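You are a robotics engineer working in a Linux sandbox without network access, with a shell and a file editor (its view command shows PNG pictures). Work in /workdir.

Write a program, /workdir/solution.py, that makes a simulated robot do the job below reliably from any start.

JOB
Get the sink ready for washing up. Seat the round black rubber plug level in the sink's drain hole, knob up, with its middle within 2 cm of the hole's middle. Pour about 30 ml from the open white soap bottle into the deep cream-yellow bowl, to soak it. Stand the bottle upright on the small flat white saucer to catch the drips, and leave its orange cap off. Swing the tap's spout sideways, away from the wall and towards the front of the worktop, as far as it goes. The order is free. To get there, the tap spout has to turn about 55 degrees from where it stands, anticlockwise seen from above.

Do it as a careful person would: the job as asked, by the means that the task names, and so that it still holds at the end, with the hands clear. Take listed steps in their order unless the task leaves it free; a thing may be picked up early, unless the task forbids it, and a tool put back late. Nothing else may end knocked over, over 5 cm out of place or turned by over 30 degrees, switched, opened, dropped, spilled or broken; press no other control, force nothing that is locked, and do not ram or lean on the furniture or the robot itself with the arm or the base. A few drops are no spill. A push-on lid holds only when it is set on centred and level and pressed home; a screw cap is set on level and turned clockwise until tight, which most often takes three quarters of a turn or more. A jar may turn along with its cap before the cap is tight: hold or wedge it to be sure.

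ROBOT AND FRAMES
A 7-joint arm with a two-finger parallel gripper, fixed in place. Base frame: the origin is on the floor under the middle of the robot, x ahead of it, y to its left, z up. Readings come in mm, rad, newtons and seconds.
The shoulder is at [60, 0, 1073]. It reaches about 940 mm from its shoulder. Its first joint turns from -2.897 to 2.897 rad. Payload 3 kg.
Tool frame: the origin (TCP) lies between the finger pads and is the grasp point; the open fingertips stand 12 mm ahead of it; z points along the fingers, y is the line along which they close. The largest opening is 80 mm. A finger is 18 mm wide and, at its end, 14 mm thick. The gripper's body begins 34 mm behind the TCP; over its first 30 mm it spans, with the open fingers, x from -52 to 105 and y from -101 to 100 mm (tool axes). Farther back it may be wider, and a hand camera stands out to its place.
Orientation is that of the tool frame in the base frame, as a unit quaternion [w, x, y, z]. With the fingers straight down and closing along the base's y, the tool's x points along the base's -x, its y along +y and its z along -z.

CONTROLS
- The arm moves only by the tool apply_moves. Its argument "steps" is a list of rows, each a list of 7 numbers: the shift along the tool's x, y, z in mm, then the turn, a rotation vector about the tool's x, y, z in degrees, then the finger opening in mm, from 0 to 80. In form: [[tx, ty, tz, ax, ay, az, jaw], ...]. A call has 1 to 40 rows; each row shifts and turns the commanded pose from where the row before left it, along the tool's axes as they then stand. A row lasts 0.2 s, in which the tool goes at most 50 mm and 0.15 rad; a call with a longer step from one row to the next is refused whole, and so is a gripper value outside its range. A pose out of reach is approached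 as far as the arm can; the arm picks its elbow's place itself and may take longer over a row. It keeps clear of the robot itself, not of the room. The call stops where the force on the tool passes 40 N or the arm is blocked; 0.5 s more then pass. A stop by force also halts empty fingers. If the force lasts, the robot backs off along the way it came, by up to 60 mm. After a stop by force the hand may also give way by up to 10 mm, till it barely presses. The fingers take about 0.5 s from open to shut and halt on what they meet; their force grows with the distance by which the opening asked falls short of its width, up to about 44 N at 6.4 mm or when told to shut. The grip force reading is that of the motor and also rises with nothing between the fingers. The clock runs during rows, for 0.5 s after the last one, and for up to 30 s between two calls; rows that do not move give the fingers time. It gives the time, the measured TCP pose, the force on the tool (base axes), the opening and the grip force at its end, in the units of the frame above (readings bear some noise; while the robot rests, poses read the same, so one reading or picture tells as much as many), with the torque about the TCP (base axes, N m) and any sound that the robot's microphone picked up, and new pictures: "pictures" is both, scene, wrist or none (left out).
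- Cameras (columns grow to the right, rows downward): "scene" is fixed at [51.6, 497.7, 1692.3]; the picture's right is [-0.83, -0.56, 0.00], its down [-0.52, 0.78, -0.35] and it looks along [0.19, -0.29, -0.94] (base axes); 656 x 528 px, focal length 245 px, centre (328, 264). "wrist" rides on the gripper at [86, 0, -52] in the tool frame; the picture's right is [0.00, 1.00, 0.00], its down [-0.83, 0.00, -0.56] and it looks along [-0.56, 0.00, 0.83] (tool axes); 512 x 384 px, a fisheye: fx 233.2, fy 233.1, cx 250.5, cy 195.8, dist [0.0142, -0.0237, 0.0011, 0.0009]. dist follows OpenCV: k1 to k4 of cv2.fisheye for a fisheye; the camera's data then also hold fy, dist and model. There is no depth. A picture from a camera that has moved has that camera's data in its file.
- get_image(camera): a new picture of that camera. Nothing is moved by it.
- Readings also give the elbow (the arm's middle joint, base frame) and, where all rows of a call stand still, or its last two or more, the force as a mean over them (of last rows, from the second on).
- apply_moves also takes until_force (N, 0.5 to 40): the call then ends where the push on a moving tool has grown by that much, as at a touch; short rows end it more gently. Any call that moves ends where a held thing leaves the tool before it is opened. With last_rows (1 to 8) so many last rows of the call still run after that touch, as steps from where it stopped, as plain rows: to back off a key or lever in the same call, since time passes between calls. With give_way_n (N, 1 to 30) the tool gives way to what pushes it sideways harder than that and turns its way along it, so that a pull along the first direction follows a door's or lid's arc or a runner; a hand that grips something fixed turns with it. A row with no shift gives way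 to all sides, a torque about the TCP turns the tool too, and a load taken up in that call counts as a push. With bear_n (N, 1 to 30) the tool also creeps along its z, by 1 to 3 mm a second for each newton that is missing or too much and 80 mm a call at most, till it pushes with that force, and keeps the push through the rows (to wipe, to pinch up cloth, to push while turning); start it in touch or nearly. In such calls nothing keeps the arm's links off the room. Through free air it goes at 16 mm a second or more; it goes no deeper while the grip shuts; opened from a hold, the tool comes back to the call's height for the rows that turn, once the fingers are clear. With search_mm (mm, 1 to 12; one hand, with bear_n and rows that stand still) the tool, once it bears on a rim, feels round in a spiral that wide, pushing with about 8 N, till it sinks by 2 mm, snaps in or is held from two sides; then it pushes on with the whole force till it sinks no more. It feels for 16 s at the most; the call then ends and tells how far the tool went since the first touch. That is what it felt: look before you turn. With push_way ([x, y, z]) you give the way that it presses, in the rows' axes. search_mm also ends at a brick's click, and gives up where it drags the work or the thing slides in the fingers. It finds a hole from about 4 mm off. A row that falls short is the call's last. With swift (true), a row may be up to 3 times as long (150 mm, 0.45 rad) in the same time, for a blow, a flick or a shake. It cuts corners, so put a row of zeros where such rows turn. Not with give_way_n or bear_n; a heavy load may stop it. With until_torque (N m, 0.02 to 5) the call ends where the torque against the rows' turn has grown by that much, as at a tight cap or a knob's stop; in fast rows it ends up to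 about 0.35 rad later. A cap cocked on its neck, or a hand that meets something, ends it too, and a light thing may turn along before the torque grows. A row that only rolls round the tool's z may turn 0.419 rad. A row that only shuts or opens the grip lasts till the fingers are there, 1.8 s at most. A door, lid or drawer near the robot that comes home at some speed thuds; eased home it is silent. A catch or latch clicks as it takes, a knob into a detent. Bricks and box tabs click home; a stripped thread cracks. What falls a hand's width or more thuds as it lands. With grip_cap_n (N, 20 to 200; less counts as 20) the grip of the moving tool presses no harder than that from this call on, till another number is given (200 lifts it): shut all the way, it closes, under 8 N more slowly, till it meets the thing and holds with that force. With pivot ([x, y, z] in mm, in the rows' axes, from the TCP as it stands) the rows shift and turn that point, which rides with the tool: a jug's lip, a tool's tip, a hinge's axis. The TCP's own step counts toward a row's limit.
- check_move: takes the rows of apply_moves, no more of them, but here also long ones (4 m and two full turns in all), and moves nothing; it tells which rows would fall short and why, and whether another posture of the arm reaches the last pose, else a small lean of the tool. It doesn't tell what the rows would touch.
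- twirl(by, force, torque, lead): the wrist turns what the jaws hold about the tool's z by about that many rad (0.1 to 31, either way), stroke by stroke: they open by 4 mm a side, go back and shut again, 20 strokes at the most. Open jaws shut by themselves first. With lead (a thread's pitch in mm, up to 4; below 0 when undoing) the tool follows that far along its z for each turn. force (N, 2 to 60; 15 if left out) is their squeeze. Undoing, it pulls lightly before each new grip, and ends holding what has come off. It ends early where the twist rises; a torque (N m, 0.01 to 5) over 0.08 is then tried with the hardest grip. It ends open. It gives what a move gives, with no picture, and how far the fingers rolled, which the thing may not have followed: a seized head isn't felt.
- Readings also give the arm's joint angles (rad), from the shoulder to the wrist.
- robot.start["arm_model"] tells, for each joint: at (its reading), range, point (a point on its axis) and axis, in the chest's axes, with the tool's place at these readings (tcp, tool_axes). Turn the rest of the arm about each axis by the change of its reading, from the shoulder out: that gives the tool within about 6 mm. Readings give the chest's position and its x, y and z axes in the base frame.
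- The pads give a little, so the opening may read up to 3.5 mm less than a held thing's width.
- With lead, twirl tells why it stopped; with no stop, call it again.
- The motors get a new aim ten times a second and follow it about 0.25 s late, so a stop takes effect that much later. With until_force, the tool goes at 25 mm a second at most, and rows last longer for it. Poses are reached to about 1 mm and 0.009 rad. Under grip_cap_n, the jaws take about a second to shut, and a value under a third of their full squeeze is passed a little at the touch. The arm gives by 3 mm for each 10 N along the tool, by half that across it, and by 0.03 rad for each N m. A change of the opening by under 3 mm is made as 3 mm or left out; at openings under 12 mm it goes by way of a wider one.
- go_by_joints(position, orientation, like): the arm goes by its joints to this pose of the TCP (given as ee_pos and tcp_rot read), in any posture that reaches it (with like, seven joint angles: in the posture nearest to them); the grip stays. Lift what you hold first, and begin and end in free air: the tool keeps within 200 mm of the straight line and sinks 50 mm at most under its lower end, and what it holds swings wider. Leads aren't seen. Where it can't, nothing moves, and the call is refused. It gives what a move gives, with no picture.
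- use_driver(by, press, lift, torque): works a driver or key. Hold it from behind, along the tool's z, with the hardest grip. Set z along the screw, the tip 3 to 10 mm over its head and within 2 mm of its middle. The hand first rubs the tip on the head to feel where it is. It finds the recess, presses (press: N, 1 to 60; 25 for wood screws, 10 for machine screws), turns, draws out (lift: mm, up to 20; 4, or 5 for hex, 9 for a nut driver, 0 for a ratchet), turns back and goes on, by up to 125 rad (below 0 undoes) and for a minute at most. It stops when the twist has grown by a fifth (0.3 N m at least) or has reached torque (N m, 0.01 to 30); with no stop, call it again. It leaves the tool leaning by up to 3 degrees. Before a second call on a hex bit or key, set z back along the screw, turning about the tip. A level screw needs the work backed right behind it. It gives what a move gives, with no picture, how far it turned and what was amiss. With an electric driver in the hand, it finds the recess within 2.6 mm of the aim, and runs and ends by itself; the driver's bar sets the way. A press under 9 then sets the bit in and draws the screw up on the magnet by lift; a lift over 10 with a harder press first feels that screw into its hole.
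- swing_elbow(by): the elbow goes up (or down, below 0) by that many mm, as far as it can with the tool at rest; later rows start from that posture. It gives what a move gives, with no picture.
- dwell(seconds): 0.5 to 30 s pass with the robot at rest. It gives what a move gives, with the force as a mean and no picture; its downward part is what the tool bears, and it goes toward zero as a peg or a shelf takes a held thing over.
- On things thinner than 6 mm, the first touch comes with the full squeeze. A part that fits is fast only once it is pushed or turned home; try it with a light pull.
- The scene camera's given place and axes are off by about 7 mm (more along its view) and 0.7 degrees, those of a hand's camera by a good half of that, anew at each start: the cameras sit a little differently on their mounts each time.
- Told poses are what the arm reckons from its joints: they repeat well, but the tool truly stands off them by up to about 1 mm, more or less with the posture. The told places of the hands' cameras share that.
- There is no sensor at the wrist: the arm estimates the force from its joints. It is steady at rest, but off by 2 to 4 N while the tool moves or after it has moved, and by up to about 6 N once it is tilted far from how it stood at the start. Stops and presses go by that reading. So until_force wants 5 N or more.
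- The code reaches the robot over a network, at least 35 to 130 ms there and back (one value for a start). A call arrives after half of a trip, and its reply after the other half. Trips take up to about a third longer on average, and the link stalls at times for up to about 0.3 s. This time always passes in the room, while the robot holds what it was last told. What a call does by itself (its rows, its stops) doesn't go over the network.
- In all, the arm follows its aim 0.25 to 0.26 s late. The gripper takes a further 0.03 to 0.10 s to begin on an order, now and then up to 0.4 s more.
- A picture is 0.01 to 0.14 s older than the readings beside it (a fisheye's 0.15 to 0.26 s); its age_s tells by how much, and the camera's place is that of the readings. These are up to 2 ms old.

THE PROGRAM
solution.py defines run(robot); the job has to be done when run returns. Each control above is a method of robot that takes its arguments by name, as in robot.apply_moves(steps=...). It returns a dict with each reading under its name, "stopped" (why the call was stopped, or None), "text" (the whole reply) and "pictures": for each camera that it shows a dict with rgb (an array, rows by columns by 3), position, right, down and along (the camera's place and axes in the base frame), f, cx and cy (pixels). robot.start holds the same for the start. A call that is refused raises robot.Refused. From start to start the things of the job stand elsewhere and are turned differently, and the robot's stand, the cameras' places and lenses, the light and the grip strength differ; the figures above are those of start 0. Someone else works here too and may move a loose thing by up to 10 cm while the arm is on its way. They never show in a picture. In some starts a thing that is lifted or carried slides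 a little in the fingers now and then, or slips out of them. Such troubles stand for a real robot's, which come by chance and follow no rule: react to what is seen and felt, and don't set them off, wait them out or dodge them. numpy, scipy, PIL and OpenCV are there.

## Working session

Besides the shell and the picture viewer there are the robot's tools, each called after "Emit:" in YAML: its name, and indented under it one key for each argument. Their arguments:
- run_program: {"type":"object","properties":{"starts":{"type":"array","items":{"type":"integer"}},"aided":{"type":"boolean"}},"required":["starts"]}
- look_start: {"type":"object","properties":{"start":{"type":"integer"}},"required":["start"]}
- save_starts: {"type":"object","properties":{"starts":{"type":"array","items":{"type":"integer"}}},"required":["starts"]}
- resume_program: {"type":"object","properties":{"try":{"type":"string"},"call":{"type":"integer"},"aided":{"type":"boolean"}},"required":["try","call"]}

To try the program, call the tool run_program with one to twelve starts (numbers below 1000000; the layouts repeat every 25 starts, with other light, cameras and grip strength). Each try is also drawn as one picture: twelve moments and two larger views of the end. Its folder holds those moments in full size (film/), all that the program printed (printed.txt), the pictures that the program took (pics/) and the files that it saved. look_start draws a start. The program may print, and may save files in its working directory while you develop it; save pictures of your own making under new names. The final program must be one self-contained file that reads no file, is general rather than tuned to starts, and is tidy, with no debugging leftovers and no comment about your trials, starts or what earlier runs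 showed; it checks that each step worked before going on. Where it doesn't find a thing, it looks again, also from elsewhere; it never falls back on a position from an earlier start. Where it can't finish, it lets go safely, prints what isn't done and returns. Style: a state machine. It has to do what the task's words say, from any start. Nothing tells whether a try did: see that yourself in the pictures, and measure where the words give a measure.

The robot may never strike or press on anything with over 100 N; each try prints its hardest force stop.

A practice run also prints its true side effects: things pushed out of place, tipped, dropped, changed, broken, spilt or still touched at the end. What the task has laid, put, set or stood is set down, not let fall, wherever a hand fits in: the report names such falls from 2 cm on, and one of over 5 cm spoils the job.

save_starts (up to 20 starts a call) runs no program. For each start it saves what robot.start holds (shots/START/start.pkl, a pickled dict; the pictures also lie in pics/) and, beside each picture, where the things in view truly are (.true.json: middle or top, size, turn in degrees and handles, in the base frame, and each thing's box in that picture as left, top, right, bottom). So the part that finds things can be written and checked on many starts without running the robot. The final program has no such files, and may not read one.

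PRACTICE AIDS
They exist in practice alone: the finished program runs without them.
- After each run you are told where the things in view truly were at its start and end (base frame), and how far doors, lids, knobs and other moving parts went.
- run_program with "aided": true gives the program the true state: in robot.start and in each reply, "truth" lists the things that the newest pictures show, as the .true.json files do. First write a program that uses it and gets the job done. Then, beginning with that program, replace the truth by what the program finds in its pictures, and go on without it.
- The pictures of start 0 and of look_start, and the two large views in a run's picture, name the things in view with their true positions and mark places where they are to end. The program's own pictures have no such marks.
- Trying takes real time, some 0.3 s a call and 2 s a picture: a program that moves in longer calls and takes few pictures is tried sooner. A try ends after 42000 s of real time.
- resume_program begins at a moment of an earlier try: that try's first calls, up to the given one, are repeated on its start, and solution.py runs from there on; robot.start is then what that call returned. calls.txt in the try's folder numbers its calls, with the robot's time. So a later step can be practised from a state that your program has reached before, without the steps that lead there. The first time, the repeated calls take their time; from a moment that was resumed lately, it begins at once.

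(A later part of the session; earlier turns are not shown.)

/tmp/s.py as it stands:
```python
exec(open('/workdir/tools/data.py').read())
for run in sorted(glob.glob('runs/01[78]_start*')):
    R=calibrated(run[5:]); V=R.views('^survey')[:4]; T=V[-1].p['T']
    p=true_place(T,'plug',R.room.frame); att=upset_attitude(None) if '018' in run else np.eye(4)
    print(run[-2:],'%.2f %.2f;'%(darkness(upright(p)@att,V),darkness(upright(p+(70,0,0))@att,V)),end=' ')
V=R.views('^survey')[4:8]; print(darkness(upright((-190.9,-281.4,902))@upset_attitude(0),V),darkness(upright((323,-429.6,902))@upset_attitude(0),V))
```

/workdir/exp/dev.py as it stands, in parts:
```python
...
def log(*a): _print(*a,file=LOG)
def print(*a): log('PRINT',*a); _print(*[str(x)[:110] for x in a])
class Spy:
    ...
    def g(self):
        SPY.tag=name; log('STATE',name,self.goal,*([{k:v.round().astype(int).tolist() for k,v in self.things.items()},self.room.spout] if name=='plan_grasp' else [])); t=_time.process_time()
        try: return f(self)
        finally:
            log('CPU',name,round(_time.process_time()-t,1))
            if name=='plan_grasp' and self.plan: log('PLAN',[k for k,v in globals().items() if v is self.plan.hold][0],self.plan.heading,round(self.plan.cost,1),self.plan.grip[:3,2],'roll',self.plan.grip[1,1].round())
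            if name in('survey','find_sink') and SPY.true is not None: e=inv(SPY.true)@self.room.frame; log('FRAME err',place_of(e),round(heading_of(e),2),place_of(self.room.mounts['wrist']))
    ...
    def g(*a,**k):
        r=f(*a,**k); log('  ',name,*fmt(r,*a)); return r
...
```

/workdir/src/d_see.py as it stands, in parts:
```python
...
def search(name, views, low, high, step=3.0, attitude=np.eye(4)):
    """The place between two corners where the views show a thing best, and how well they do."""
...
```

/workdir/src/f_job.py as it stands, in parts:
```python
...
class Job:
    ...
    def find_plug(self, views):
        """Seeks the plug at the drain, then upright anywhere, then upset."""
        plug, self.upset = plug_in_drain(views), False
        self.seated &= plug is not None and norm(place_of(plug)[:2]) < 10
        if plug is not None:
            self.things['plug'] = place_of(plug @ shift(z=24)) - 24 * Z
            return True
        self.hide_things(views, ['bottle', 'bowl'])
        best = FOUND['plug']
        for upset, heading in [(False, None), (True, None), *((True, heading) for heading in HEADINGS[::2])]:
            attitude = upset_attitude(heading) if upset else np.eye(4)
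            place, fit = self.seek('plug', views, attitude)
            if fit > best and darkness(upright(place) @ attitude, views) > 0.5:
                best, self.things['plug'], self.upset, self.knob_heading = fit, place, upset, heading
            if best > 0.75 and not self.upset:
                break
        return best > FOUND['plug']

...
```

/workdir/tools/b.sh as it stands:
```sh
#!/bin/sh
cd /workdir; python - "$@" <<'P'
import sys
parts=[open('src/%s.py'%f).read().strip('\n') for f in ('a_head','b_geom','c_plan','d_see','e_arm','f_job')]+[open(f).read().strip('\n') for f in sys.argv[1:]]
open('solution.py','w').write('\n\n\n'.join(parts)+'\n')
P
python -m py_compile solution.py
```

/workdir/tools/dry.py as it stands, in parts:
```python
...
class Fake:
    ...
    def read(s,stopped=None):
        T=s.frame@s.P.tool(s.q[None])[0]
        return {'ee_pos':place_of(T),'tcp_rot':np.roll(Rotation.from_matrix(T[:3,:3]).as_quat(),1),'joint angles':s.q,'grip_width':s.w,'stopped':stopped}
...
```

Emit:
resume_program:
  try: "016_start1"
  call: 197
  aided: true

```text
start 1: the program ran to its end; ended at 566 s after 180 calls; force stops 0; side effects: none; picture: runs/019_start1/film.png
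truly, at the start (base frame, mm): sink plug middle [335.0, 324.0, 915.0], turned -60.0 degrees; kitchen sink bowl top [223.0, 608.0, 749.0], turned -135.0 degrees; dish soap bottle middle [550.0, 484.0, 996.0], turned 104.0 degrees; yellow cereal bowl middle [478.0, 192.0, 932.0], turned -106.0 degrees; saucer middle [629.0, -33.0, 912.0], turned -154.0 degrees; tap spout middle [395.0, 608.0, 1085.0], turned to 20.0 degrees (shut -10.0, open 75.0); kitchen tap lever middle [465.0, 537.0, 1000.0], turned to -0.0 degrees (shut 0.0, open 28.0)
truly, at the end (base frame, mm): sink plug middle [223.0, 608.0, 776.0], turned 68.0 degrees; kitchen sink bowl top [223.0, 608.0, 749.0], turned -135.0 degrees; dish soap bottle middle [627.0, -25.0, 1002.0], turned 75.0 degrees; yellow cereal bowl middle [478.0, 192.0, 932.0], turned -106.0 degrees; saucer middle [629.0, -33.0, 912.0], turned -154.0 degrees; tap spout middle [427.0, 545.0, 1085.0], turned to 75.0 degrees (shut -10.0, open 75.0); kitchen tap lever middle [465.0, 537.0, 1000.0], turned to -0.0 degrees (shut 0.0, open 28.0); lid middle [679.0, 354.0, 910.0], turned -135.0 degrees
truly, parts that move: tap spout turns from -10 (shut) to 75 (open) degrees: 20 at the start, 20 to 75 on the way, 75 at the end; kitchen tap lever turns from 0 (shut) to 28 (open) degrees: -0 at the start, -0 to -0 on the way, -0 at the end; kettle lid turns from 0 (shut) to 80 (open) degrees: -0 at the start, -0 to -0 on the way, -0 at the end; kettle switch turns from 0 (shut) to 14 (open) degrees: 0 at the start, 0 to 0 on the way, 0 at the end
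All done.
```

```bash
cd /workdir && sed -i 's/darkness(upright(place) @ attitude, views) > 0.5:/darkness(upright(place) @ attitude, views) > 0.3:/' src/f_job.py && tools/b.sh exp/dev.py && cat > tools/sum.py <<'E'
import sys,glob,re
for f in sorted(glob.glob(f'/workdir/runs/{sys.argv[1]}_start*/log.txt'),key=lambda f:int(re.search(r'start(\d+)',f)[1])):
    L=open(f).read().split('\n'); g=lambda rx:[m for l in L for m in [re.search(rx,l)] if m]
    print(re.search(r'start(\d+)',f)[1],*[m[1]+m[2] for m in g(r'^PLAN BY_(\w+) \S+ (\d+)')],'| pool',*[m[1] for m in g(r'soap_in_bowl (\d+)')][-4:],'| touch',*[m[1] for m in g(r'TOUCH \w+ (\d+)')],'| spout',*[m[1] for m in g(r'spout_heading (\S+ \S+)')],'| tilt',*[m[1] for m in g(r'plug_in_drain .* tilt (\S+)')],'| piv',max([abs(float(m[1])) for m in g(r'piv (\S+)')]or[0]),'|',*[m[1][:60] for m in g(r'^(?:PRINT|REFUSED) (?!Poured|All done)(.*)')])
E
python tools/sum.py 017 | cut -c1-220
```

```text
1 BODY13 KNOB12 | pool 22 26 26 32 | touch 906 761 | spout 135.5 0.44 189.5 0.37 | tilt 1.5 7.5 | piv 0.3 |
4 NECK17 BODY14 KNOB11 KNOB14 | pool 17 20 20 30 | touch 902 906 762 | spout 136.5 0.44 189.5 0.35 | tilt 1.2 6.4 | piv 1.8 | Once more: the plug has been moved.
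5 BODY13 KNOB7 KNOB6 | pool 20 20 20 41 | touch 907 760 | spout 134.5 0.48 190.0 0.23 | tilt 1.0 3.7 | piv 0.4 | Once more: the plug has been moved.
11 BODY13 KNOB7 | pool 19 19 19 29 | touch 908 762 | spout 135.5 0.41 188.5 0.32 | tilt 1.5 3.7 | piv 1.2 |
13 NECK19 BODY13 KNOB15 | pool 21 21 25 27 | touch 905 906 760 | spout 134.5 0.34 189.0 0.30 | tilt 2.3 9.7 | piv 0.9 |
14 BODY13 KNOB8 | pool 16 24 24 30 | touch 907 761 | spout 136.5 0.34 189.5 0.27 | tilt 1.6 0.5 | piv 1.2 |
16 BODY13 KNOB7 | pool 24 24 24 33 | touch 906 762 | spout 134.5 0.63 190.0 0.44 | tilt 1.4 3.0 | piv 1.2 |
19 BODY13 KNOB11 | pool 24 24 24 30 | touch 907 761 | spout 136.5 0.46 173.5 0.25 173.0 0.25 173.5 0.27 173.5 0.26 173.5 0.24 173.5 0.24 173.5 0.25 173.0 0.25 | tilt 2.7 0.6 0.5 0.1 4.2 0.4 0.4 0.8 0.5 | piv 0.4 | swing_
20 NECK11 BODY14 KNOB6 KNOB6 | pool 27 27 27 31 | touch 902 906 762 | spout 135.0 0.47 134.5 0.47 188.5 0.21 | tilt 2.7 10.2 | piv 1.1 | grasp: the fingers have shut to 0 mm, which is not on the pl
22 BODY13 KNOB20 | pool 18 25 25 30 | touch 908 762 | spout 135.0 0.41 189.5 0.31 | tilt 6.6 5.7 | piv 0.5 |
23 BODY13 KNOB7 | pool 24 25 26 29 | touch 907 761 | spout 135.0 0.39 189.5 0.32 | tilt 1.2 5.8 | piv 0.9 |
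24 BODY14 KNOB8 KNOB7 | pool 23 26 26 30 | touch 904 761 | spout 135.5 0.41 189.5 0.26 | tilt 1.5 6.9 | piv 1.5 | Once more: the plug has been moved.
```

Emit:
run_program:
  starts: [25,27,28,31,32,33,34,35,37,40,42,44]
  aided: true

```text
start 25: the program ran to its end; ended at 316 s after 233 calls; force stops 0; side effects: none; picture: runs/020_start25/film.png
truly, at the start (base frame, mm): sink plug middle [419.0, 446.0, 915.0], turned -13.0 degrees; kitchen sink bowl top [223.0, 608.0, 749.0], turned -135.0 degrees; dish soap bottle middle [552.0, 311.0, 996.0], turned 132.0 degrees; yellow cereal bowl middle [442.0, 234.0, 932.0], turned -136.0 degrees; saucer middle [722.0, 33.0, 912.0], turned -152.0 degrees; tap spout middle [395.0, 608.0, 1085.0], turned to 20.0 degrees (shut -10.0, open 75.0); kitchen tap lever middle [465.0, 537.0, 1000.0], turned to -0.0 degrees (shut 0.0, open 28.0)
truly, at the end (base frame, mm): sink plug middle [224.0, 608.0, 777.0], turned 50.0 degrees; kitchen sink bowl top [223.0, 608.0, 749.0], turned -135.0 degrees; dish soap bottle middle [722.0, 37.0, 1002.0], turned 103.0 degrees; yellow cereal bowl middle [442.0, 234.0, 932.0], turned -136.0 degrees; saucer middle [722.0, 33.0, 912.0], turned -152.0 degrees; tap spout middle [427.0, 545.0, 1085.0], turned to 75.0 degrees (shut -10.0, open 75.0); kitchen tap lever middle [465.0, 537.0, 1000.0], turned to -0.0 degrees (shut 0.0, open 28.0); lid middle [679.0, 354.0, 910.0], turned -135.0 degrees
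truly, parts that move: tap spout turns from -10 (shut) to 75 (open) degrees: 20 at the start, 19.3 to 75 on the way, 75 at the end; kitchen tap lever turns from 0 (shut) to 28 (open) degrees: -0 at the start, -0 to -0 on the way, -0 at the end; kettle lid turns from 0 (shut) to 80 (open) degrees: -0 at the start, -0 to -0 on the way, -0 at the end; kettle switch turns from 0 (shut) to 14 (open) degrees: 0 at the start, 0 to 0 on the way, 0 at the end; dishwasher program dial turns from 0 (shut) to 240 (open) degrees: 0 at the start, 0 to 0 on the way, 0 at the end; sink cupboard door turns from 0 (shut) to 95 (open) degrees: 0 at the start, 0 to 0 on the way, 0 at the end
Poured about 29 ml.
All done.

start 27: the program ran to its end; ended at 392 s after 285 calls; force stops 0; side effects: none; picture: runs/020_start27/film.png
truly, at the start (base frame, mm): sink plug middle [432.0, 533.0, 915.0], turned 61.0 degrees; kitchen sink bowl top [223.0, 679.0, 749.0], turned -135.0 degrees; dish soap bottle middle [573.0, 521.0, 996.0], turned 51.0 degrees; yellow cereal bowl middle [431.0, 303.0, 932.0], turned 162.0 degrees; saucer middle [669.0, 33.0, 912.0], turned 152.0 degrees; tap spout middle [395.0, 678.0, 1085.0], turned to 20.0 degrees (shut -10.0, open 75.0)
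truly, at the end (base frame, mm): sink plug middle [223.0, 680.0, 776.0], turned 169.0 degrees; kitchen sink bowl top [223.0, 679.0, 749.0], turned -135.0 degrees; dish soap bottle middle [666.0, 38.0, 1002.0], turned 30.0 degrees; yellow cereal bowl middle [431.0, 303.0, 932.0], turned 162.0 degrees; saucer middle [669.0, 33.0, 912.0], turned 152.0 degrees; tap spout middle [427.0, 615.0, 1085.0], turned to 75.0 degrees (shut -10.0, open 75.0); kitchen tap lever middle [465.0, 607.0, 1000.0], turned to -0.0 degrees (shut 0.0, open 28.0); lid middle [679.0, 424.0, 910.0], turned -135.0 degrees
truly, parts that move: tap spout turns from -10 (shut) to 75 (open) degrees: 20 at the start, 19.1 to 75 on the way, 75 at the end; kitchen tap lever turns from 0 (shut) to 28 (open) degrees: -0 at the start, -0 to -0 on the way, -0 at the end; kettle switch turns from 0 (shut) to 14 (open) degrees: 0 at the start, 0 to 0 on the way, 0 at the end; kettle lid turns from 0 (shut) to 80 (open) degrees: -0 at the start, -0 to -0 on the way, -0 at the end; hob power key slides from 0 (shut) to 2 (open) mm: -0 at the start, -0 to -0 on the way, -0 at the end
Poured about 28 ml.
Once more: the plug has been moved.
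All done.

start 28: the program ran to its end; ended at 313 s after 226 calls; force stops 0; side effects: none; picture: runs/020_start28/film.png
truly, at the start (base frame, mm): sink plug middle [559.0, -175.0, 915.0], turned -135.0 degrees; kitchen sink bowl top [638.0, 122.0, 749.0], turned -180.0 degrees; dish soap bottle middle [693.0, -360.0, 996.0], turned -51.0 degrees; yellow cereal bowl middle [550.0, -370.0, 932.0], turned 180.0 degrees; saucer middle [516.0, -793.0, 912.0], turned -122.0 degrees; tap spout middle [759.0, 1.0, 1085.0], turned to 20.0 degrees (shut -10.0, open 75.0)
truly, at the end (base frame, mm): sink plug middle [637.0, 121.0, 776.0], turned 135.0 degrees; kitchen sink bowl top [638.0, 122.0, 749.0], turned -180.0 degrees; dish soap bottle middle [518.0, -797.0, 1002.0], turned -75.0 degrees; yellow cereal bowl middle [550.0, -370.0, 932.0], turned -180.0 degrees; saucer middle [516.0, -793.0, 912.0], turned -122.0 degrees; tap spout middle [737.0, -67.0, 1085.0], turned to 75.0 degrees (shut -10.0, open 75.0); kitchen tap lever middle [758.0, -100.0, 1000.0], turned to -0.0 degrees (shut 0.0, open 28.0); lid middle [780.0, -380.0, 910.0], turned -180.0 degrees
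truly, parts that move: tap spout turns from -10 (shut) to 75 (open) degrees: 20 at the start, 19.2 to 75 on the way, 75 at the end; kitchen tap lever turns from 0 (shut) to 28 (open) degrees: -0 at the start, -0 to -0 on the way, -0 at the end; kettle lid turns from 0 (shut) to 80 (open) degrees: -0 at the start, -0 to -0 on the way, -0 at the end; kettle switch turns from 0 (shut) to 14 (open) degrees: 0 at the start, 0 to 0 on the way, 0 at the end; hob power key slides from 0 (shut) to 2 (open) mm: -0 at the start, -0 to -0 on the way, -0 at the end; hob minus key slides from 0 (shut) to 2 (open) mm: -0 at the start, -0 to -0 on the way, -0 at the end; sink cupboard door turns from 0 (shut) to 95 (open) degrees: 0 at the start, 0 to 0 on the way, 0 at the end
Poured about 32 ml.
All done.

start 31: the program ran to its end; ended at 305 s after 245 calls; force stops 0; side effects: none; picture: runs/020_start31/film.png
truly, at the start (base frame, mm): sink plug middle [606.0, 42.0, 915.0], turned -22.0 degrees; kitchen sink bowl top [588.0, 372.0, 749.0], turned 180.0 degrees; dish soap bottle middle [729.0, 47.0, 996.0], turned 129.0 degrees; yellow cereal bowl middle [598.0, -116.0, 932.0], turned -57.0 degrees; saucer middle [577.0, -538.0, 912.0], turned -71.0 degrees; tap spout middle [709.0, 250.0, 1085.0], turned to 20.0 degrees (shut -10.0, open 75.0); lid middle [730.0, -130.0, 910.0], turned 180.0 degrees; kitchen tap lever middle [709.0, 150.0, 1000.0], turned to -0.0 degrees (shut 0.0, open 28.0)
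truly, at the end (base frame, mm): sink plug middle [588.0, 372.0, 777.0], turned 30.0 degrees; kitchen sink bowl top [588.0, 372.0, 749.0], turned 180.0 degrees; dish soap bottle middle [581.0, -539.0, 1002.0], turned 30.0 degrees; yellow cereal bowl middle [598.0, -116.0, 932.0], turned -57.0 degrees; saucer middle [577.0, -538.0, 912.0], turned -71.0 degrees; tap spout middle [687.0, 183.0, 1085.0], turned to 75.0 degrees (shut -10.0, open 75.0); kitchen tap lever middle [709.0, 150.0, 1000.0], turned to -0.0 degrees (shut 0.0, open 28.0); lid middle [730.0, -130.0, 910.0], turned 180.0 degrees
truly, parts that move: tap spout turns from -10 (shut) to 75 (open) degrees: 20 at the start, 20 to 75 on the way, 75 at the end; kitchen tap lever turns from 0 (shut) to 28 (open) degrees: -0 at the start, -0 to -0 on the way, -0 at the end; kettle lid turns from 0 (shut) to 80 (open) degrees: -0 at the start, -0 to -0 on the way, -0 at the end; hob minus key slides from 0 (shut) to 2 (open) mm: -0 at the start, -0 to -0 on the way, -0 at the end; kettle switch turns from 0 (shut) to 14 (open) degrees: 0 at the start, 0 to 0 on the way, 0 at the end; hob power key slides from 0 (shut) to 2 (open) mm: -0 at the start, -0 to -0 on the way, -0 at the end
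Poured about 32 ml.
Once more: the plug has been moved.
All done.

start 32: the program ran to its end; ended at 298 s after 228 calls; force stops 0; side effects: none; picture: runs/020_start32/film.png
truly, at the start (base frame, mm): sink plug middle [318.0, -496.0, 915.0], turned 149.0 degrees; kitchen sink bowl top [608.0, -436.0, 749.0], turned 135.0 degrees; dish soap bottle middle [400.0, -806.0, 996.0], turned 116.0 degrees; yellow cereal bowl middle [205.0, -745.0, 932.0], turned -125.0 degrees; saucer middle [61.0, -919.0, 912.0], turned 15.0 degrees; tap spout middle [608.0, -607.0, 1085.0], turned to 20.0 degrees (shut -10.0, open 75.0)
truly, at the end (base frame, mm): sink plug middle [608.0, -436.0, 776.0], turned -121.0 degrees; kitchen sink bowl top [608.0, -436.0, 749.0], turned 135.0 degrees; dish soap bottle middle [59.0, -919.0, 1002.0], turned 94.0 degrees; yellow cereal bowl middle [205.0, -745.0, 932.0], turned -125.0 degrees; saucer middle [61.0, -919.0, 912.0], turned 15.0 degrees; tap spout middle [545.0, -640.0, 1085.0], turned to 75.0 degrees (shut -10.0, open 75.0); kitchen tap lever middle [537.0, -678.0, 1000.0], turned to -0.0 degrees (shut 0.0, open 28.0); lid middle [354.0, -891.0, 910.0], turned 135.0 degrees
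truly, parts that move: tap spout turns from -10 (shut) to 75 (open) degrees: 20 at the start, 20 to 75 on the way, 75 at the end; kitchen tap lever turns from 0 (shut) to 28 (open) degrees: -0 at the start, -0 to -0 on the way, -0 at the end; kettle lid turns from 0 (shut) to 80 (open) degrees: -0 at the start, -0 to -0 on the way, -0 at the end; kettle switch turns from 0 (shut) to 14 (open) degrees: 0 at the start, 0 to 0 on the way, 0 at the end; sink cupboard door turns from 0 (shut) to 95 (open) degrees: 0 at the start, 0 to 0 on the way, 0 at the end
Poured about 37 ml.
All done.

start 33: the program ran to its end; ended at 389 s after 305 calls; force stops 0; side effects: none; picture: runs/020_start33/film.png
truly, at the start (base frame, mm): sink plug middle [660.0, 424.0, 915.0], turned -76.0 degrees; kitchen sink bowl top [435.0, 537.0, 749.0], turned -135.0 degrees; dish soap bottle middle [759.0, 316.0, 996.0], turned -5.0 degrees; yellow cereal bowl middle [645.0, 231.0, 932.0], turned 48.0 degrees; saucer middle [831.0, -3.0, 912.0], turned 131.0 degrees; tap spout middle [607.0, 537.0, 1085.0], turned to 20.0 degrees (shut -10.0, open 75.0)
truly, at the end (base frame, mm): sink plug middle [434.0, 537.0, 776.0], turned -57.0 degrees; kitchen sink bowl top [435.0, 537.0, 749.0], turned -135.0 degrees; dish soap bottle middle [830.0, -1.0, 1002.0], turned -30.0 degrees; yellow cereal bowl middle [645.0, 231.0, 932.0], turned 48.0 degrees; saucer middle [831.0, -3.0, 912.0], turned 131.0 degrees; tap spout middle [639.0, 474.0, 1085.0], turned to 75.0 degrees (shut -10.0, open 75.0); kitchen tap lever middle [677.0, 466.0, 1000.0], turned to -0.0 degrees (shut 0.0, open 28.0); lid middle [891.0, 283.0, 910.0], turned -135.0 degrees
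truly, parts that move: tap spout turns from -10 (shut) to 75 (open) degrees: 20 at the start, 19.1 to 75 on the way, 75 at the end; kitchen tap lever turns from 0 (shut) to 28 (open) degrees: -0 at the start, -0 to -0 on the way, -0 at the end; kettle lid turns from 0 (shut) to 80 (open) degrees: -0 at the start, -0 to -0 on the way, -0 at the end; kettle switch turns from 0 (shut) to 14 (open) degrees: 0 at the start, 0 to 0 on the way, 0 at the end
Poured about 31 ml.
Once more: the plug has been moved.
Not done: standing the bottle on the saucer

start 34: the program ran to its end; ended at 501 s after 389 calls; force stops 0; side effects: none; picture: runs/020_start34/film.png
truly, at the start (base frame, mm): sink plug middle [495.0, -288.0, 915.0], turned 162.0 degrees; kitchen sink bowl top [638.0, 72.0, 749.0], turned -180.0 degrees; dish soap bottle middle [564.0, -175.0, 996.0], turned 46.0 degrees; yellow cereal bowl middle [641.0, -423.0, 932.0], turned -176.0 degrees; saucer middle [483.0, -781.0, 912.0], turned -63.0 degrees; tap spout middle [759.0, -49.0, 1085.0], turned to 20.0 degrees (shut -10.0, open 75.0)
truly, at the end (base frame, mm): sink plug middle [626.0, 68.0, 774.0], turned 117.0 degrees; kitchen sink bowl top [638.0, 72.0, 749.0], turned -180.0 degrees; dish soap bottle middle [487.0, -779.0, 1002.0], turned -45.0 degrees; yellow cereal bowl middle [641.0, -423.0, 932.0], turned -176.0 degrees; saucer middle [483.0, -781.0, 912.0], turned -63.0 degrees; tap spout middle [737.0, -117.0, 1085.0], turned to 75.0 degrees (shut -10.0, open 75.0); kitchen tap lever middle [758.0, -150.0, 1000.0], turned to -0.0 degrees (shut 0.0, open 28.0); lid middle [780.0, -430.0, 910.0], turned -180.0 degrees
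truly, parts that move: tap spout turns from -10 (shut) to 75 (open) degrees: 20 at the start, 20 to 75 on the way, 75 at the end; kitchen tap lever turns from 0 (shut) to 28 (open) degrees: -0 at the start, -0 to -0 on the way, -0 at the end; kettle lid turns from 0 (shut) to 80 (open) degrees: -0 at the start, -0 to -0 on the way, -0 at the end; kettle switch turns from 0 (shut) to 14 (open) degrees: 0 at the start, 0 to 0 on the way, 0 at the end; hob power key slides from 0 (shut) to 2 (open) mm: -0 at the start, -0 to -0 on the way, -0 at the end; hob minus key slides from 0 (shut) to 2 (open) mm: -0 at the start, -0 to -0 on the way, -0 at the end; dishwasher program dial turns from 0 (shut) to 240 (open) degrees: 0 at the start, 0 to 0 on the way, 0 at the end; sink cupboard door turns from 0 (shut) to 95 (open) degrees: 0 at the start, 0 to 0 on the way, 0 at the end
Poured about 30 ml.
seat_plug: the plug doesn't sit level in the drain
Once more: the plug has been moved.
Once more: the plug has been moved.
Once more: the plug has been moved.
Once more: the plug has been moved.
Once more: the plug has been moved.
Once more: the plug has been moved.
close_in: the plug has been moved
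Not done: seating the plug

start 35: the program ran to its end; ended at 655 s after 430 calls; force stops 0; side effects: none; picture: runs/020_start35/film.png
truly, at the start (base frame, mm): sink plug middle [284.0, 414.0, 915.0], turned 125.0 degrees; kitchen sink bowl top [153.0, 679.0, 749.0], turned -135.0 degrees; dish soap bottle middle [542.0, 508.0, 996.0], turned 103.0 degrees; yellow cereal bowl middle [458.0, 317.0, 932.0], turned -63.0 degrees; saucer middle [591.0, 52.0, 912.0], turned -26.0 degrees; tap spout middle [324.0, 678.0, 1085.0], turned to 20.0 degrees (shut -10.0, open 75.0)
truly, at the end (base frame, mm): sink plug middle [284.0, 414.0, 915.0], turned 125.0 degrees; kitchen sink bowl top [153.0, 679.0, 749.0], turned -135.0 degrees; dish soap bottle middle [590.0, 51.0, 1002.0], turned 113.0 degrees; yellow cereal bowl middle [458.0, 317.0, 932.0], turned -62.0 degrees; saucer middle [591.0, 52.0, 912.0], turned -26.0 degrees; tap spout middle [357.0, 615.0, 1085.0], turned to 75.0 degrees (shut -10.0, open 75.0); kitchen tap lever middle [395.0, 607.0, 1000.0], turned to -0.0 degrees (shut 0.0, open 28.0); lid middle [608.0, 424.0, 910.0], turned -135.0 degrees
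truly, parts that move: tap spout turns from -10 (shut) to 75 (open) degrees: 20 at the start, 19.6 to 75 on the way, 75 at the end; kitchen tap lever turns from 0 (shut) to 28 (open) degrees: -0 at the start, -0 to -0 on the way, -0 at the end; kettle lid turns from 0 (shut) to 80 (open) degrees: -0 at the start, -0 to -0 on the way, -0 at the end; kettle switch turns from 0 (shut) to 14 (open) degrees: 0 at the start, 0 to 0 on the way, 0 at the end
Poured about 28 ml.
close_in: the plug is no longer where it was
close_in: the plug is no longer where it was
close_in: the plug is no longer where it was
close_in: the plug is no longer where it was
close_in: the plug is no longer where it was
close_in: the plug is no longer where it was
Once more: the plug has been moved.
close_in: the plug is no longer where it was
Not done: seating the plug

start 37: the program ran to its end; ended at 356 s after 270 calls; force stops 0; side effects: none; picture: runs/020_start37/film.png
truly, at the start (base frame, mm): sink plug middle [477.0, 385.0, 915.0], turned -94.0 degrees; kitchen sink bowl top [294.0, 537.0, 749.0], turned -135.0 degrees; dish soap bottle middle [641.0, 457.0, 996.0], turned -121.0 degrees; yellow cereal bowl middle [546.0, 156.0, 932.0], turned -125.0 degrees; saucer middle [891.0, -148.0, 912.0], turned -35.0 degrees; tap spout middle [465.0, 537.0, 1085.0], turned to 20.0 degrees (shut -10.0, open 75.0); kitchen tap lever middle [536.0, 466.0, 1000.0], turned to -0.0 degrees (shut 0.0, open 28.0)
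truly, at the end (base frame, mm): sink plug middle [294.0, 536.0, 776.0], turned 71.0 degrees; kitchen sink bowl top [294.0, 537.0, 749.0], turned -135.0 degrees; dish soap bottle middle [888.0, -147.0, 1002.0], turned 164.0 degrees; yellow cereal bowl middle [546.0, 156.0, 932.0], turned -125.0 degrees; saucer middle [891.0, -148.0, 912.0], turned -35.0 degrees; tap spout middle [498.0, 474.0, 1085.0], turned to 75.0 degrees (shut -10.0, open 75.0); kitchen tap lever middle [536.0, 466.0, 1000.0], turned to -0.0 degrees (shut 0.0, open 28.0); lid middle [750.0, 283.0, 910.0], turned -135.0 degrees
truly, parts that move: tap spout turns from -10 (shut) to 75 (open) degrees: 20 at the start, 20 to 75 on the way, 75 at the end; kitchen tap lever turns from 0 (shut) to 28 (open) degrees: -0 at the start, -0 to -0 on the way, -0 at the end; kettle lid turns from 0 (shut) to 80 (open) degrees: -0 at the start, -0 to -0 on the way, -0 at the end; kettle switch turns from 0 (shut) to 14 (open) degrees: 0 at the start, 0 to 0 on the way, 0 at the end; hob power key slides from 0 (shut) to 2 (open) mm: -0 at the start, -0 to -0 on the way, -0 at the end; hob minus key slides from 0 (shut) to 2 (open) mm: -0 at the start, -0 to -0 on the way, -0 at the end; hob plus key slides from 0 (shut) to 2 (open) mm: -0 at the start, -0 to -0 on the way, -0 at the end; sink cupboard door turns from 0 (shut) to 95 (open) degrees: 0 at the start, 0 to 0 on the way, 0 at the end
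Poured about 30 ml.
All done.

start 40: the program ran to its end; ended at 270 s after 224 calls; force stops 0; side effects: none; picture: runs/020_start40/film.png
truly, at the start (base frame, mm): sink plug middle [567.0, 310.0, 915.0], turned -82.0 degrees; kitchen sink bowl top [400.0, 502.0, 749.0], turned -135.0 degrees; dish soap bottle middle [663.0, 245.0, 996.0], turned 116.0 degrees; yellow cereal bowl middle [646.0, 46.0, 932.0], turned -45.0 degrees; saucer middle [771.0, -146.0, 912.0], turned 75.0 degrees; tap spout middle [572.0, 502.0, 1085.0], turned to 20.0 degrees (shut -10.0, open 75.0)
truly, at the end (base frame, mm): sink plug middle [400.0, 502.0, 776.0], turned -111.0 degrees; kitchen sink bowl top [400.0, 502.0, 749.0], turned -135.0 degrees; dish soap bottle middle [768.0, -143.0, 1002.0], turned 53.0 degrees; yellow cereal bowl middle [646.0, 46.0, 932.0], turned -45.0 degrees; saucer middle [771.0, -146.0, 912.0], turned 75.0 degrees; tap spout middle [604.0, 438.0, 1085.0], turned to 75.0 degrees (shut -10.0, open 75.0); kitchen tap lever middle [642.0, 430.0, 1000.0], turned to -0.0 degrees (shut 0.0, open 28.0); lid middle [856.0, 247.0, 910.0], turned -135.0 degrees
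truly, parts that move: tap spout turns from -10 (shut) to 75 (open) degrees: 20 at the start, 19.9 to 75 on the way, 75 at the end; kitchen tap lever turns from 0 (shut) to 28 (open) degrees: -0 at the start, -0 to -0 on the way, -0 at the end; kettle lid turns from 0 (shut) to 80 (open) degrees: -0 at the start, -0 to -0 on the way, -0 at the end; kettle switch turns from 0 (shut) to 14 (open) degrees: 0 at the start, 0 to 0 on the way, 0 at the end; dishwasher program dial turns from 0 (shut) to 240 (open) degrees: 0 at the start, 0 to 0 on the way, 0 at the end
Poured about 33 ml.
All done.

start 42: the program ran to its end; ended at 285 s after 228 calls; force stops 0; side effects: none; picture: runs/020_start42/film.png
truly, at the start (base frame, mm): sink plug middle [537.0, 161.0, 915.0], turned 173.0 degrees; kitchen sink bowl top [588.0, 472.0, 749.0], turned -180.0 degrees; dish soap bottle middle [662.0, 117.0, 996.0], turned 30.0 degrees; yellow cereal bowl middle [524.0, -6.0, 932.0], turned 96.0 degrees; saucer middle [517.0, -386.0, 912.0], turned -26.0 degrees; tap spout middle [709.0, 351.0, 1085.0], turned to 20.0 degrees (shut -10.0, open 75.0)
truly, at the end (base frame, mm): sink plug middle [587.0, 473.0, 776.0], turned -127.0 degrees; kitchen sink bowl top [588.0, 472.0, 749.0], turned -180.0 degrees; dish soap bottle middle [516.0, -384.0, 1002.0], turned -7.0 degrees; yellow cereal bowl middle [524.0, -6.0, 932.0], turned 96.0 degrees; saucer middle [517.0, -386.0, 912.0], turned -27.0 degrees; tap spout middle [687.0, 283.0, 1085.0], turned to 75.0 degrees (shut -10.0, open 75.0); kitchen tap lever middle [708.0, 250.0, 1000.0], turned to -0.0 degrees (shut 0.0, open 28.0); lid middle [730.0, -30.0, 910.0], turned -180.0 degrees
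truly, parts that move: tap spout turns from -10 (shut) to 75 (open) degrees: 20 at the start, 19.7 to 75 on the way, 75 at the end; kitchen tap lever turns from 0 (shut) to 28 (open) degrees: -0 at the start, -0 to -0 on the way, -0 at the end; kettle lid turns from 0 (shut) to 80 (open) degrees: -0 at the start, -0 to -0 on the way, -0 at the end; kettle switch turns from 0 (shut) to 14 (open) degrees: 0 at the start, 0 to 0 on the way, 0 at the end; dishwasher program dial turns from 0 (shut) to 240 (open) degrees: 0 at the start, 0 to 0 on the way, 0 at the end
Poured about 34 ml.
All done.

start 44: the program ran to its end; ended at 376 s after 278 calls; force stops 0; side effects: none; picture: runs/020_start44/film.png
truly, at the start (base frame, mm): sink plug middle [435.0, 499.0, 915.0], turned -69.0 degrees; kitchen sink bowl top [82.0, 750.0, 749.0], turned -135.0 degrees; dish soap bottle middle [496.0, 408.0, 996.0], turned -160.0 degrees; yellow cereal bowl middle [367.0, 319.0, 932.0], turned -90.0 degrees; saucer middle [657.0, 151.0, 912.0], turned -127.0 degrees; tap spout middle [253.0, 749.0, 1085.0], turned to 20.0 degrees (shut -10.0, open 75.0); kitchen tap lever middle [324.0, 678.0, 1000.0], turned to -0.0 degrees (shut 0.0, open 28.0)
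truly, at the end (base frame, mm): sink plug middle [80.0, 750.0, 776.0], turned 179.0 degrees; kitchen sink bowl top [82.0, 750.0, 749.0], turned -135.0 degrees; yellow cereal bowl middle [367.0, 319.0, 932.0], turned -90.0 degrees; tap spout middle [286.0, 686.0, 1085.0], turned to 75.0 degrees (shut -10.0, open 75.0); kitchen tap lever middle [324.0, 678.0, 1000.0], turned to -0.0 degrees (shut 0.0, open 28.0); lid middle [537.0, 495.0, 910.0], turned -135.0 degrees
truly, parts that move: tap spout turns from -10 (shut) to 75 (open) degrees: 20 at the start, 20 to 75 on the way, 75 at the end; kitchen tap lever turns from 0 (shut) to 28 (open) degrees: -0 at the start, -0 to -0 on the way, -0 at the end; kettle lid turns from 0 (shut) to 80 (open) degrees: -0 at the start, -0 to -0 on the way, -0 at the end; kettle switch turns from 0 (shut) to 14 (open) degrees: 0 at the start, 0 to 0 on the way, 0 at the end
Poured about 32 ml.
swing_spout: the fingers have shut to 0 mm, which is not on the spout
swing_spout: the fingers have shut to 0 mm, which is not on the spout
All done.
```

```bash
cd /workdir; python tools/sum.py 020 | cut -c1-200; echo; echo == 33; awk '/STATE stand_bottle/{n=1} n' runs/020_start33/log.txt | grep -E "STATE survey|search (bottle|saucer)" | cut -c1-110; echo == 35;  awk '/STATE plan_grasp plug/{n++} n==1' runs/020_start35/log.txt | grep -E "PLAN|search plug|PRINT|close_in" | cut -c1-130 | head -16
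```

```text
25 BODY13 KNOB22 | pool 23 23 23 29 | touch 907 761 | spout 133.5 0.52 190.0 0.50 | tilt 3.1 6.0 | piv 0.4 |
27 BODY13 KNOB_ASLANT8 KNOB6 KNOB14 | pool 20 23 24 27 | touch 906 902 763 | spout 134.0 0.56 189.5 0.51 | tilt 4.5 6.7 | piv 1.4 | Once more: the plug has been moved.
28 BODY14 KNOB7 | pool 17 17 25 32 | touch 907 761 | spout 134.0 0.59 190.0 0.48 | tilt 2.8 5.0 | piv 0.9 |
31 BODY13 KNOB14 KNOB17 | pool 8 8 9 31 | touch 906 763 | spout 135.0 0.67 189.5 0.57 | tilt 4.8 1.1 | piv 0.9 | Once more: the plug has been moved.
32 BODY14 KNOB14 | pool 24 24 24 36 | touch 909 763 | spout 134.5 0.55 189.5 0.53 | tilt 2.9 3.9 | piv 0.7 |
33 BODY13 KNOB_ASLANT26 KNOB_ASLANT15 KNOB9 | pool 17 24 26 31 | touch 904 900 762 | spout 134.5 0.53 190.0 0.50 | tilt 1.0 5.0 | piv 1.2 | Once more: the plug has been moved. Not done: standing the b
34 BODY13 KNOB13 KNOB16 KNOB24 KNOB15 KNOB25 KNOB18 KNOB16 KNOB15 | pool 0 15 21 30 | touch 906 760 | spout 134.5 0.59 134.5 0.61 134.5 0.60 190.0 0.50 | tilt 9.0 28.9 23.3 25.4 | piv 11.6 | seat_plug
35 BODY13 KNOB18 KNOB21 KNOB21 KNOB20 KNOB19 KNOB24 KNOB21 KNOB18 | pool 18 23 23 27 | touch 907 | spout 134.5 0.73 134.5 0.74 134.5 0.74 134.5 0.73 134.5 0.74 134.5 0.73 134.0 0.73 134.5 0.76 188.5 0
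37 BODY13 KNOB_ASLANT5 KNOB8 | pool 21 21 21 29 | touch 907 900 761 | spout 135.0 0.56 189.5 0.53 | tilt 1.3 2.7 | piv 0.3 |
40 BODY13 KNOB7 | pool 23 23 23 33 | touch 906 761 | spout 135.0 0.65 189.5 0.46 | tilt 1.4 1.6 | piv 6.3 |
42 BODY13 KNOB11 | pool 18 18 22 34 | touch 906 761 | spout 134.5 0.57 190.0 0.49 | tilt 1.0 7.5 | piv 0.3 |
44 BODY13 KNOB9 | pool 15 15 15 31 | touch 907 758 | spout 132.0 0.49 133.5 0.52 134.5 0.48 189.5 0.59 | tilt 5.3 2.9 4.7 4.0 | piv 1.7 | swing_spout: the fingers have shut to 0 mm, which is not on  s

== 33
   search saucer 1 [-100.9 -656.   900. ] 0.79 true [-105.8 -662.   900. ]
   search saucer 1 [-101.1 -647.9  900. ] 0.69 true [-105.8 -662.   900. ]
   search bottle 2 [-105.1 -663.8  908. ] 0.52 true [-105.1 -659.9  908. ]
   search saucer 2 [-103.1 -663.6  900. ] 0.65 true [-105.8 -662.   900. ]
STATE survey spout
   search bottle 4 [ -95.2 -657.9  902. ] 0.33 true [-105.1 -659.9  908. ]
   search saucer 4 [-102.  -660.7  900. ] 0.73 true [-105.8 -662.   900. ]
   search bottle 4 [-100.8 -657.8  908. ] 0.44 true [-105.1 -659.9  908. ]
   search bottle 8 [-102.9 -660.7  902. ] 0.29 true [-105.1 -659.9  908. ]
   search bottle 12 [-104.5 -660.5  902. ] 0.31 true [-105.1 -659.9  908. ]
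== 35
PLAN BY_KNOB -52.5 18.9 [ 0.2  0.  -1. ] roll 1.0
STATE close_in plug
168 close_in apply2 t 194.3 p [-161.7 -849.  1059.7] z [ 24  89 -38] F [ 0.1 -0.4  0.6] w 43.9 0.0   
169 close_in apply6 t 196.3 p [-161.7 -849.8 1180.4] z [ 24  89 -38] F [ 0.1 -2.5  0.1] w 43.9 0.2   
170 close_in go_by0 t 199.2 p [  19.8 -495.3 1203.8] z [-32  89 -33] F [ 0.4 -0.2  0. ] w 43.9 0.0 q [ -4  33  33  72  43 120  63]
171 close_in go_by0 t 200.8 p [ -77.2 -108.1 1224.1] z [-79  53 -30] F [ 0.4  0.8 -0.8] w 43.9 0.0 q [ 28  29  42  80  45 115  64]
172 close_in go_by0 t 202.6 p [-404.   115.1 1237.6] z [-96  -5 -28] F [1.7 2.  0.7] w 43.9 0.0 q [ 59  25  51  88  48 110  66]  
173 close_in go_by0 t 204.9 p [-273.5  121.4 1132.5] z [-77   7 -63] F [-0.4  0.7 -0.7] w 43.9 0.2 q [ 74  27  25  82  32 101  74]
174 close_in go_by0 t 206.3 p [-131.3   84.3 1087.8] z [-39   3 -92] F [-1.  -0.1 -0.5] w 43.9 0.2 q [87 28  3 76 16 92 83]  
175 close_in go_by0 t 207.8 p [  -4.6   28.8 1137.7] z [ 10 -14 -98] F [-0.4 -0.6 -2.6] w 43.9 0.1 q [102  30 -21  69   0  83  91]
176 close_in apply9 t 210.2 p [ -4.4  28.6 937.7] z [ 11 -13 -99] F [-1.6 -1.1  0.5] w 43.9 0.1   
178 close_in get_i0 t 211.3 p [ -4.4  28.8 937.9] z [ 11 -13 -99] F [-1.4 -1.1  0.5] w 43.9 0.1  pic54 
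179 close_in apply1 t 212.1 p [ -4.4  28.8 937.9] z [ 11 -13 -99] F [-1.3 -1.2  0.4] w 43.9 0.0   
181 close_in get_i0 t 213.2 p [ -4.4  28.8 937.9] z [ 11 -13 -99] F [-1.3 -1.1  0.5] w 43.9 0.0  pic55 
183 close_in get_i0 t 214.3 p [ -4.4  28.8 937.9] z [ 11 -13 -99] F [-1.3 -1.1  0.4] w 43.9 0.1  pic56 
CPU close_in 0.7
```

```bash
cd /workdir && echo == 34;  awk '/STATE grasp plug/{n++} n==1' runs/020_start34/log.txt | grep -vE "CPU|search (bowl|saucer|cap|bottle)|survey (go|get)" | cut -c1-150 | head -52; echo == 44; awk '/STATE swing_spout/{n++} n>=1' runs/020_start44/log.txt | grep -E "swing_spout|spout_head" | cut -c1-130 | head -24; grep -m1 spout_head runs/020_start44/log.txt
```

```text
== 34
STATE grasp plug
176 grasp apply2 t 203.8 p [-142.3 -359.6  925.8] z [  0  34 -94] F [-0.9 -0.8 -1. ] w 19.1 30.9   
178 grasp apply2 t 205.8 p [-142.5 -360.1  939.9] z [  0  34 -94] F [-0.5  0.5 -2.5] w 19.1 30.7   
180 grasp get_i0 t 206.9 p [-142.6 -360.1  940.1] z [  0  34 -94] F [-0.5  0.5 -2.2] w 19.1 30.4  pic55 
STATE seat_plug plug
181 seat_plug apply12 t 210.4 p [ -65.3 -239.7  942.9] z [ 24  25 -94] F [-0.3  0.3 -2.1] w 19.1 30.9   
183 seat_plug get_i0 t 211.4 p [ -65.  -239.6  942.8] z [ 24  25 -94] F [-0.3  0.4 -2.1] w 19.1 31.1  pic56 
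   held_grip plug [ 0.2 -1.1 -3.1] piv 0.0 0.76
184 seat_plug apply8 t 213.8 p [-65.2 -19.5 944.4] z [ 24  25 -94] F [ 0.2 -1.4 -2.6] w 19.1 31.3   
186 seat_plug get_i0 t 214.8 p [-65.1 -19.8 944.5] z [ 24  25 -94] F [ 0.4 -1.5 -2.6] w 19.1 31.0  pic57 
   held_grip plug [ 0.4 -1.1 -2. ] piv 0.0 0.83
187 seat_plug apply3 t 216.1 p [-33.4   0.4 876.8] z [ 25  24 -94] F [-0.  -1.1 -2.2] w 19.1 30.1   
189 seat_plug get_i0 t 217.2 p [-33.5   0.9 876.3] z [ 24  24 -94] F [-0.3 -1.  -2.4] w 19.1 30.8  pic58 
   held_grip plug [-0.1 -1.4 -2.5] piv 0.0 0.69
190 seat_plug apply2 t 218.3 p [ -0.1   1.  834. ] z [ 24  24 -94] F [ 0.1 -1.1 -2.9] w 19.1 30.5   
192 seat_plug get_i0 t 219.4 p [ -0.5   1.1 834.2] z [ 24  24 -94] F [-0.1 -1.  -2.8] w 19.1 31.1  pic59 
   held_grip plug [-0.1 -1.  -3.3] piv 0.0 0.64
   search drain 3 [  0.7   0.  749. ] 0.57 true None
193 seat_plug apply2 t 220.6 p [  0.    0.4 802.1] z [ 25  24 -94] F [-0.5 -0.2 -1.6] w 19.1 31.2   
195 seat_plug get_i0 t 221.7 p [ -0.2   0.5 801.8] z [ 25  24 -94] F [-0.6 -0.2 -1.6] w 19.1 31.1  pic60 
   held_grip plug [ 7.1 -3.5 -6.7] piv -0.0 0.78
196 seat_plug apply1 t 222.6 p [ -7.5  -2.8 805.4] z [ 24  24 -94] F [ 0.   0.4 -2.1] w 19.1 30.4   
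197 seat_plug apply15 t 225.3 p [ -7.4  -2.8 790.7] z [ 24  24 -94] F [-0.  -0.2 -1.7] w 19.1 31.0   STOP stopped in row 11: the force on the tool cha
TOUCH plug 760.0 true [ -6.3  -2.6 763. ]
198 seat_plug apply2 t 226.5 p [ -7.4  -2.9 790.6] z [ 24  24 -94] F [ 0.5  0.1 -2.1] w 44.2 0.1   
199 seat_plug apply5 t 228.1 p [-20.8 -16.1 841.8] z [ 24  24 -94] F [ 0.5 -0.5 -1.7] w 44.2 0.1   
201 seat_plug get_i0 t 229.1 p [-20.4 -16.2 841.9] z [ 24  24 -94] F [ 0.8 -0.6 -1.6] w 44.2 0.1  pic61 
202 seat_plug apply3 t 230.4 p [-33.7 -29.2 893.3] z [ 24  24 -94] F [ 0.2  0.8 -1.3] w 44.2 0.0   
204 seat_plug get_i0 t 231.5 p [-33.3 -29.4 893.5] z [ 24  25 -94] F [ 0.3  0.2 -1.5] w 44.2 0.1  pic62 
   plug_in_drain [  6.9  -3.8 763. ] tilt 9.0 true [-11.3  -3.6 747. ] 24
PRINT seat_plug: the plug doesn't sit level in the drain
STATE recover plug
206 recover apply2 t 234.5 p [-33.3 -29.4 893.5] z [ 24  25 -94] F [ 0.3  0.1 -1.5] w 79.9 0.1   
207 recover apply6 t 239.7 p [-60.  -55.9 997.1] z [ 24  25 -94] F [ 0.5 -0.8 -3.1] w 79.9 0.1   
STATE survey None
   spout_heading 134.5 0.61
   plug_in_drain [ -5.   -0.4 763. ] tilt 28.9 true [-11.3  -3.6 747. ] 24
FRAME err [-0.7 -0.4  0. ] 0.08 [3.4 5.7 3.9]
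STATE choose None
STATE plan_grasp plug {'bottle': [-151, -850, 908], 'bowl': [4, -495, 902], 'saucer': [-155, -852, 900], 'cap': [143, -501, 902], 'plug': [-15, -6, 76
PLAN BY_KNOB -52.5 16.4 [ 0.2  0.  -1. ] roll 1.0
STATE close_in plug
224 close_in apply2 t 269.6 p [ -89.8 -399.8 1229.9] z [ 18  38 -91] F [ 0.8 -0.  -1.5] w 43.9 0.0   
225 close_in go_by0 t 271.6 p [ -89.2 -212.5 1166.3] z [ -3  43 -90] F [-0.9 -0.1 -2. ] w 43.9 0.1 q [-19  -3  -6 107  22  89  60]  
226 close_in go_by0 t 273.8 p [-168.7  -50.4 1090. ] z [-25  34 -91] F [-0.4 -0.7 -1.3] w 43.9 0.1 q [ -4 -15  -1 131  18  82  49]  
227 close_in go_by0 t 275.8 p [-102.5  -27.4 1121. ] z [-12   5 -99] F [-0.  -0.4 -0.2] w 43.9 0.0 q [-12 -11  15 122   6  76  58]  
228 close_in go_by0 t 277.2 p [ -40.3   25.6 1165.6] z [ 10 -14 -99] F [-0.5  0.1 -1.5] w 43.9 0.1 q [-24  -7  35 112  -5  69  66]  
229 close_in apply10 t 279.8 p [-28.1  11.  936.4] z [ 11 -13 -99] F [ 0.7  0.6 -1.9] w 43.9 0.0   
231 close_in get_i0 t 280.8 p [-28.2  10.7 936.7] z [ 11 -13 -99] F [ 0.7  0.5 -1.7] w 43.9 0.1  pic67 
   search seated plug 1 [ -2.7  -4.4 760. ] 0.53 true [-11.3  -3.6 747. ]
232 close_in apply1 t 281.7 p [-28.2  10.7 936.7] z [ 11 -13 -99] F [ 0.7  0.5 -1.7] w 43.9 0.0   
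234 close_in get_i0 t 282.8 p [-28.2  10.7 936.7] z [ 11 -13 -99] F [ 0.7  0.6 -1.7] w 43.9 0.1  pic68 
== 44
STATE swing_spout spout
201 swing_spout apply2 t 244.6 p [-13.1  15.4 895.6] z [ 12 -12 -99] F [-1.9 -1.1 -2.1] w 70.2 0.1   
202 swing_spout apply11 t 249.0 p [ -19.1   20.7 1149.5] z [ 12 -12 -99] F [-1.7  0.4 -1.1] w 70.2 0.2   
203 swing_spout go_by0 t 250.6 p [ -53.1   30.9 1135.3] z [  3 -12 -99] F [-0.  -1.4 -0.2] w 70.2 0.0 q [104  47 -22  40  10  98  
204 swing_spout go_by0 t 251.8 p [-138.9   67.1 1125.3] z [  2 -17 -98] F [-1.9 -1.6 -0.6] w 70.2 0.0 q [105  39  -5  52  -4  96  
205 swing_spout go_by0 t 253.3 p [ -33.3   11.5 1144.7] z [ 14  13 -98] F [-2.2  0.2 -0.2] w 70.2 0.1 q [96 27 -6 74  3 69 72]  
206 swing_spout go_by0 t 254.7 p [  44.8  -90.9 1173.1] z [ 37  34 -87] F [-1.3  0.4 -0.6] w 70.2 0.1 q [89 14 -9 95  9 41 78]  
207 swing_spout apply6 t 258.4 p [  74.5  -64.7 1104.4] z [ 37  33 -87] F [-3.6 -0.8  2.3] w 70.2 0.1   
208 swing_spout apply2 t 260.0 p [  76.1  -65.4 1098.4] z [ 37  33 -87] F [ 1.8 -0.1 -1.3] w 0.0 21.8   
CPU swing_spout 0.4
PRINT swing_spout: the fingers have shut to 0 mm, which is not on the spout
   spout_heading 133.5 0.52
STATE swing_spout spout
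227 swing_spout apply2 t 289.7 p [ -90.1 -399.9 1229.7] z [  0  60 -80] F [-2.7 -1.8 -1.6] w 69.7 0.1   
228 swing_spout go_by0 t 291.1 p [ -48.8 -227.1 1120.8] z [ -2  34 -94] F [-0.6 -1.5  0.7] w 69.7 0.1 q [ 58  -1  12 116  22  61  
229 swing_spout go_by0 t 292.4 p [  42.6  -94.6 1172.5] z [ 36  34 -87] F [-1.9 -1.8  0.1] w 69.7 0.1 q [75 14  6 96  5 41 79]  
230 swing_spout apply6 t 296.2 p [  71.4  -67.6 1104.9] z [ 36  34 -87] F [-1.8 -1.2  1.6] w 69.7 0.1   
231 swing_spout apply2 t 297.6 p [  73.   -68.1 1098.9] z [ 36  34 -87] F [-2.3 -1.9 -1.7] w 0.5 0.1   
CPU swing_spout 0.3
PRINT swing_spout: the fingers have shut to 0 mm, which is not on the spout
   spout_heading 134.5 0.48
STATE swing_spout spout
251 swing_spout apply2 t 328.8 p [ -89.7 -399.5 1229.9] z [  0  60 -80] F [-0.1 -2.2  0.3] w 70.0 0.2   
252 swing_spout go_by0 t 330.9 p [-156.9 -154.4 1132. ] z [-56  33 -76] F [-0.3 -2.   0.8] w 70.0 0.0 q [ 61   6  15 105  34  91  
   spout_heading 132.0 0.49
```

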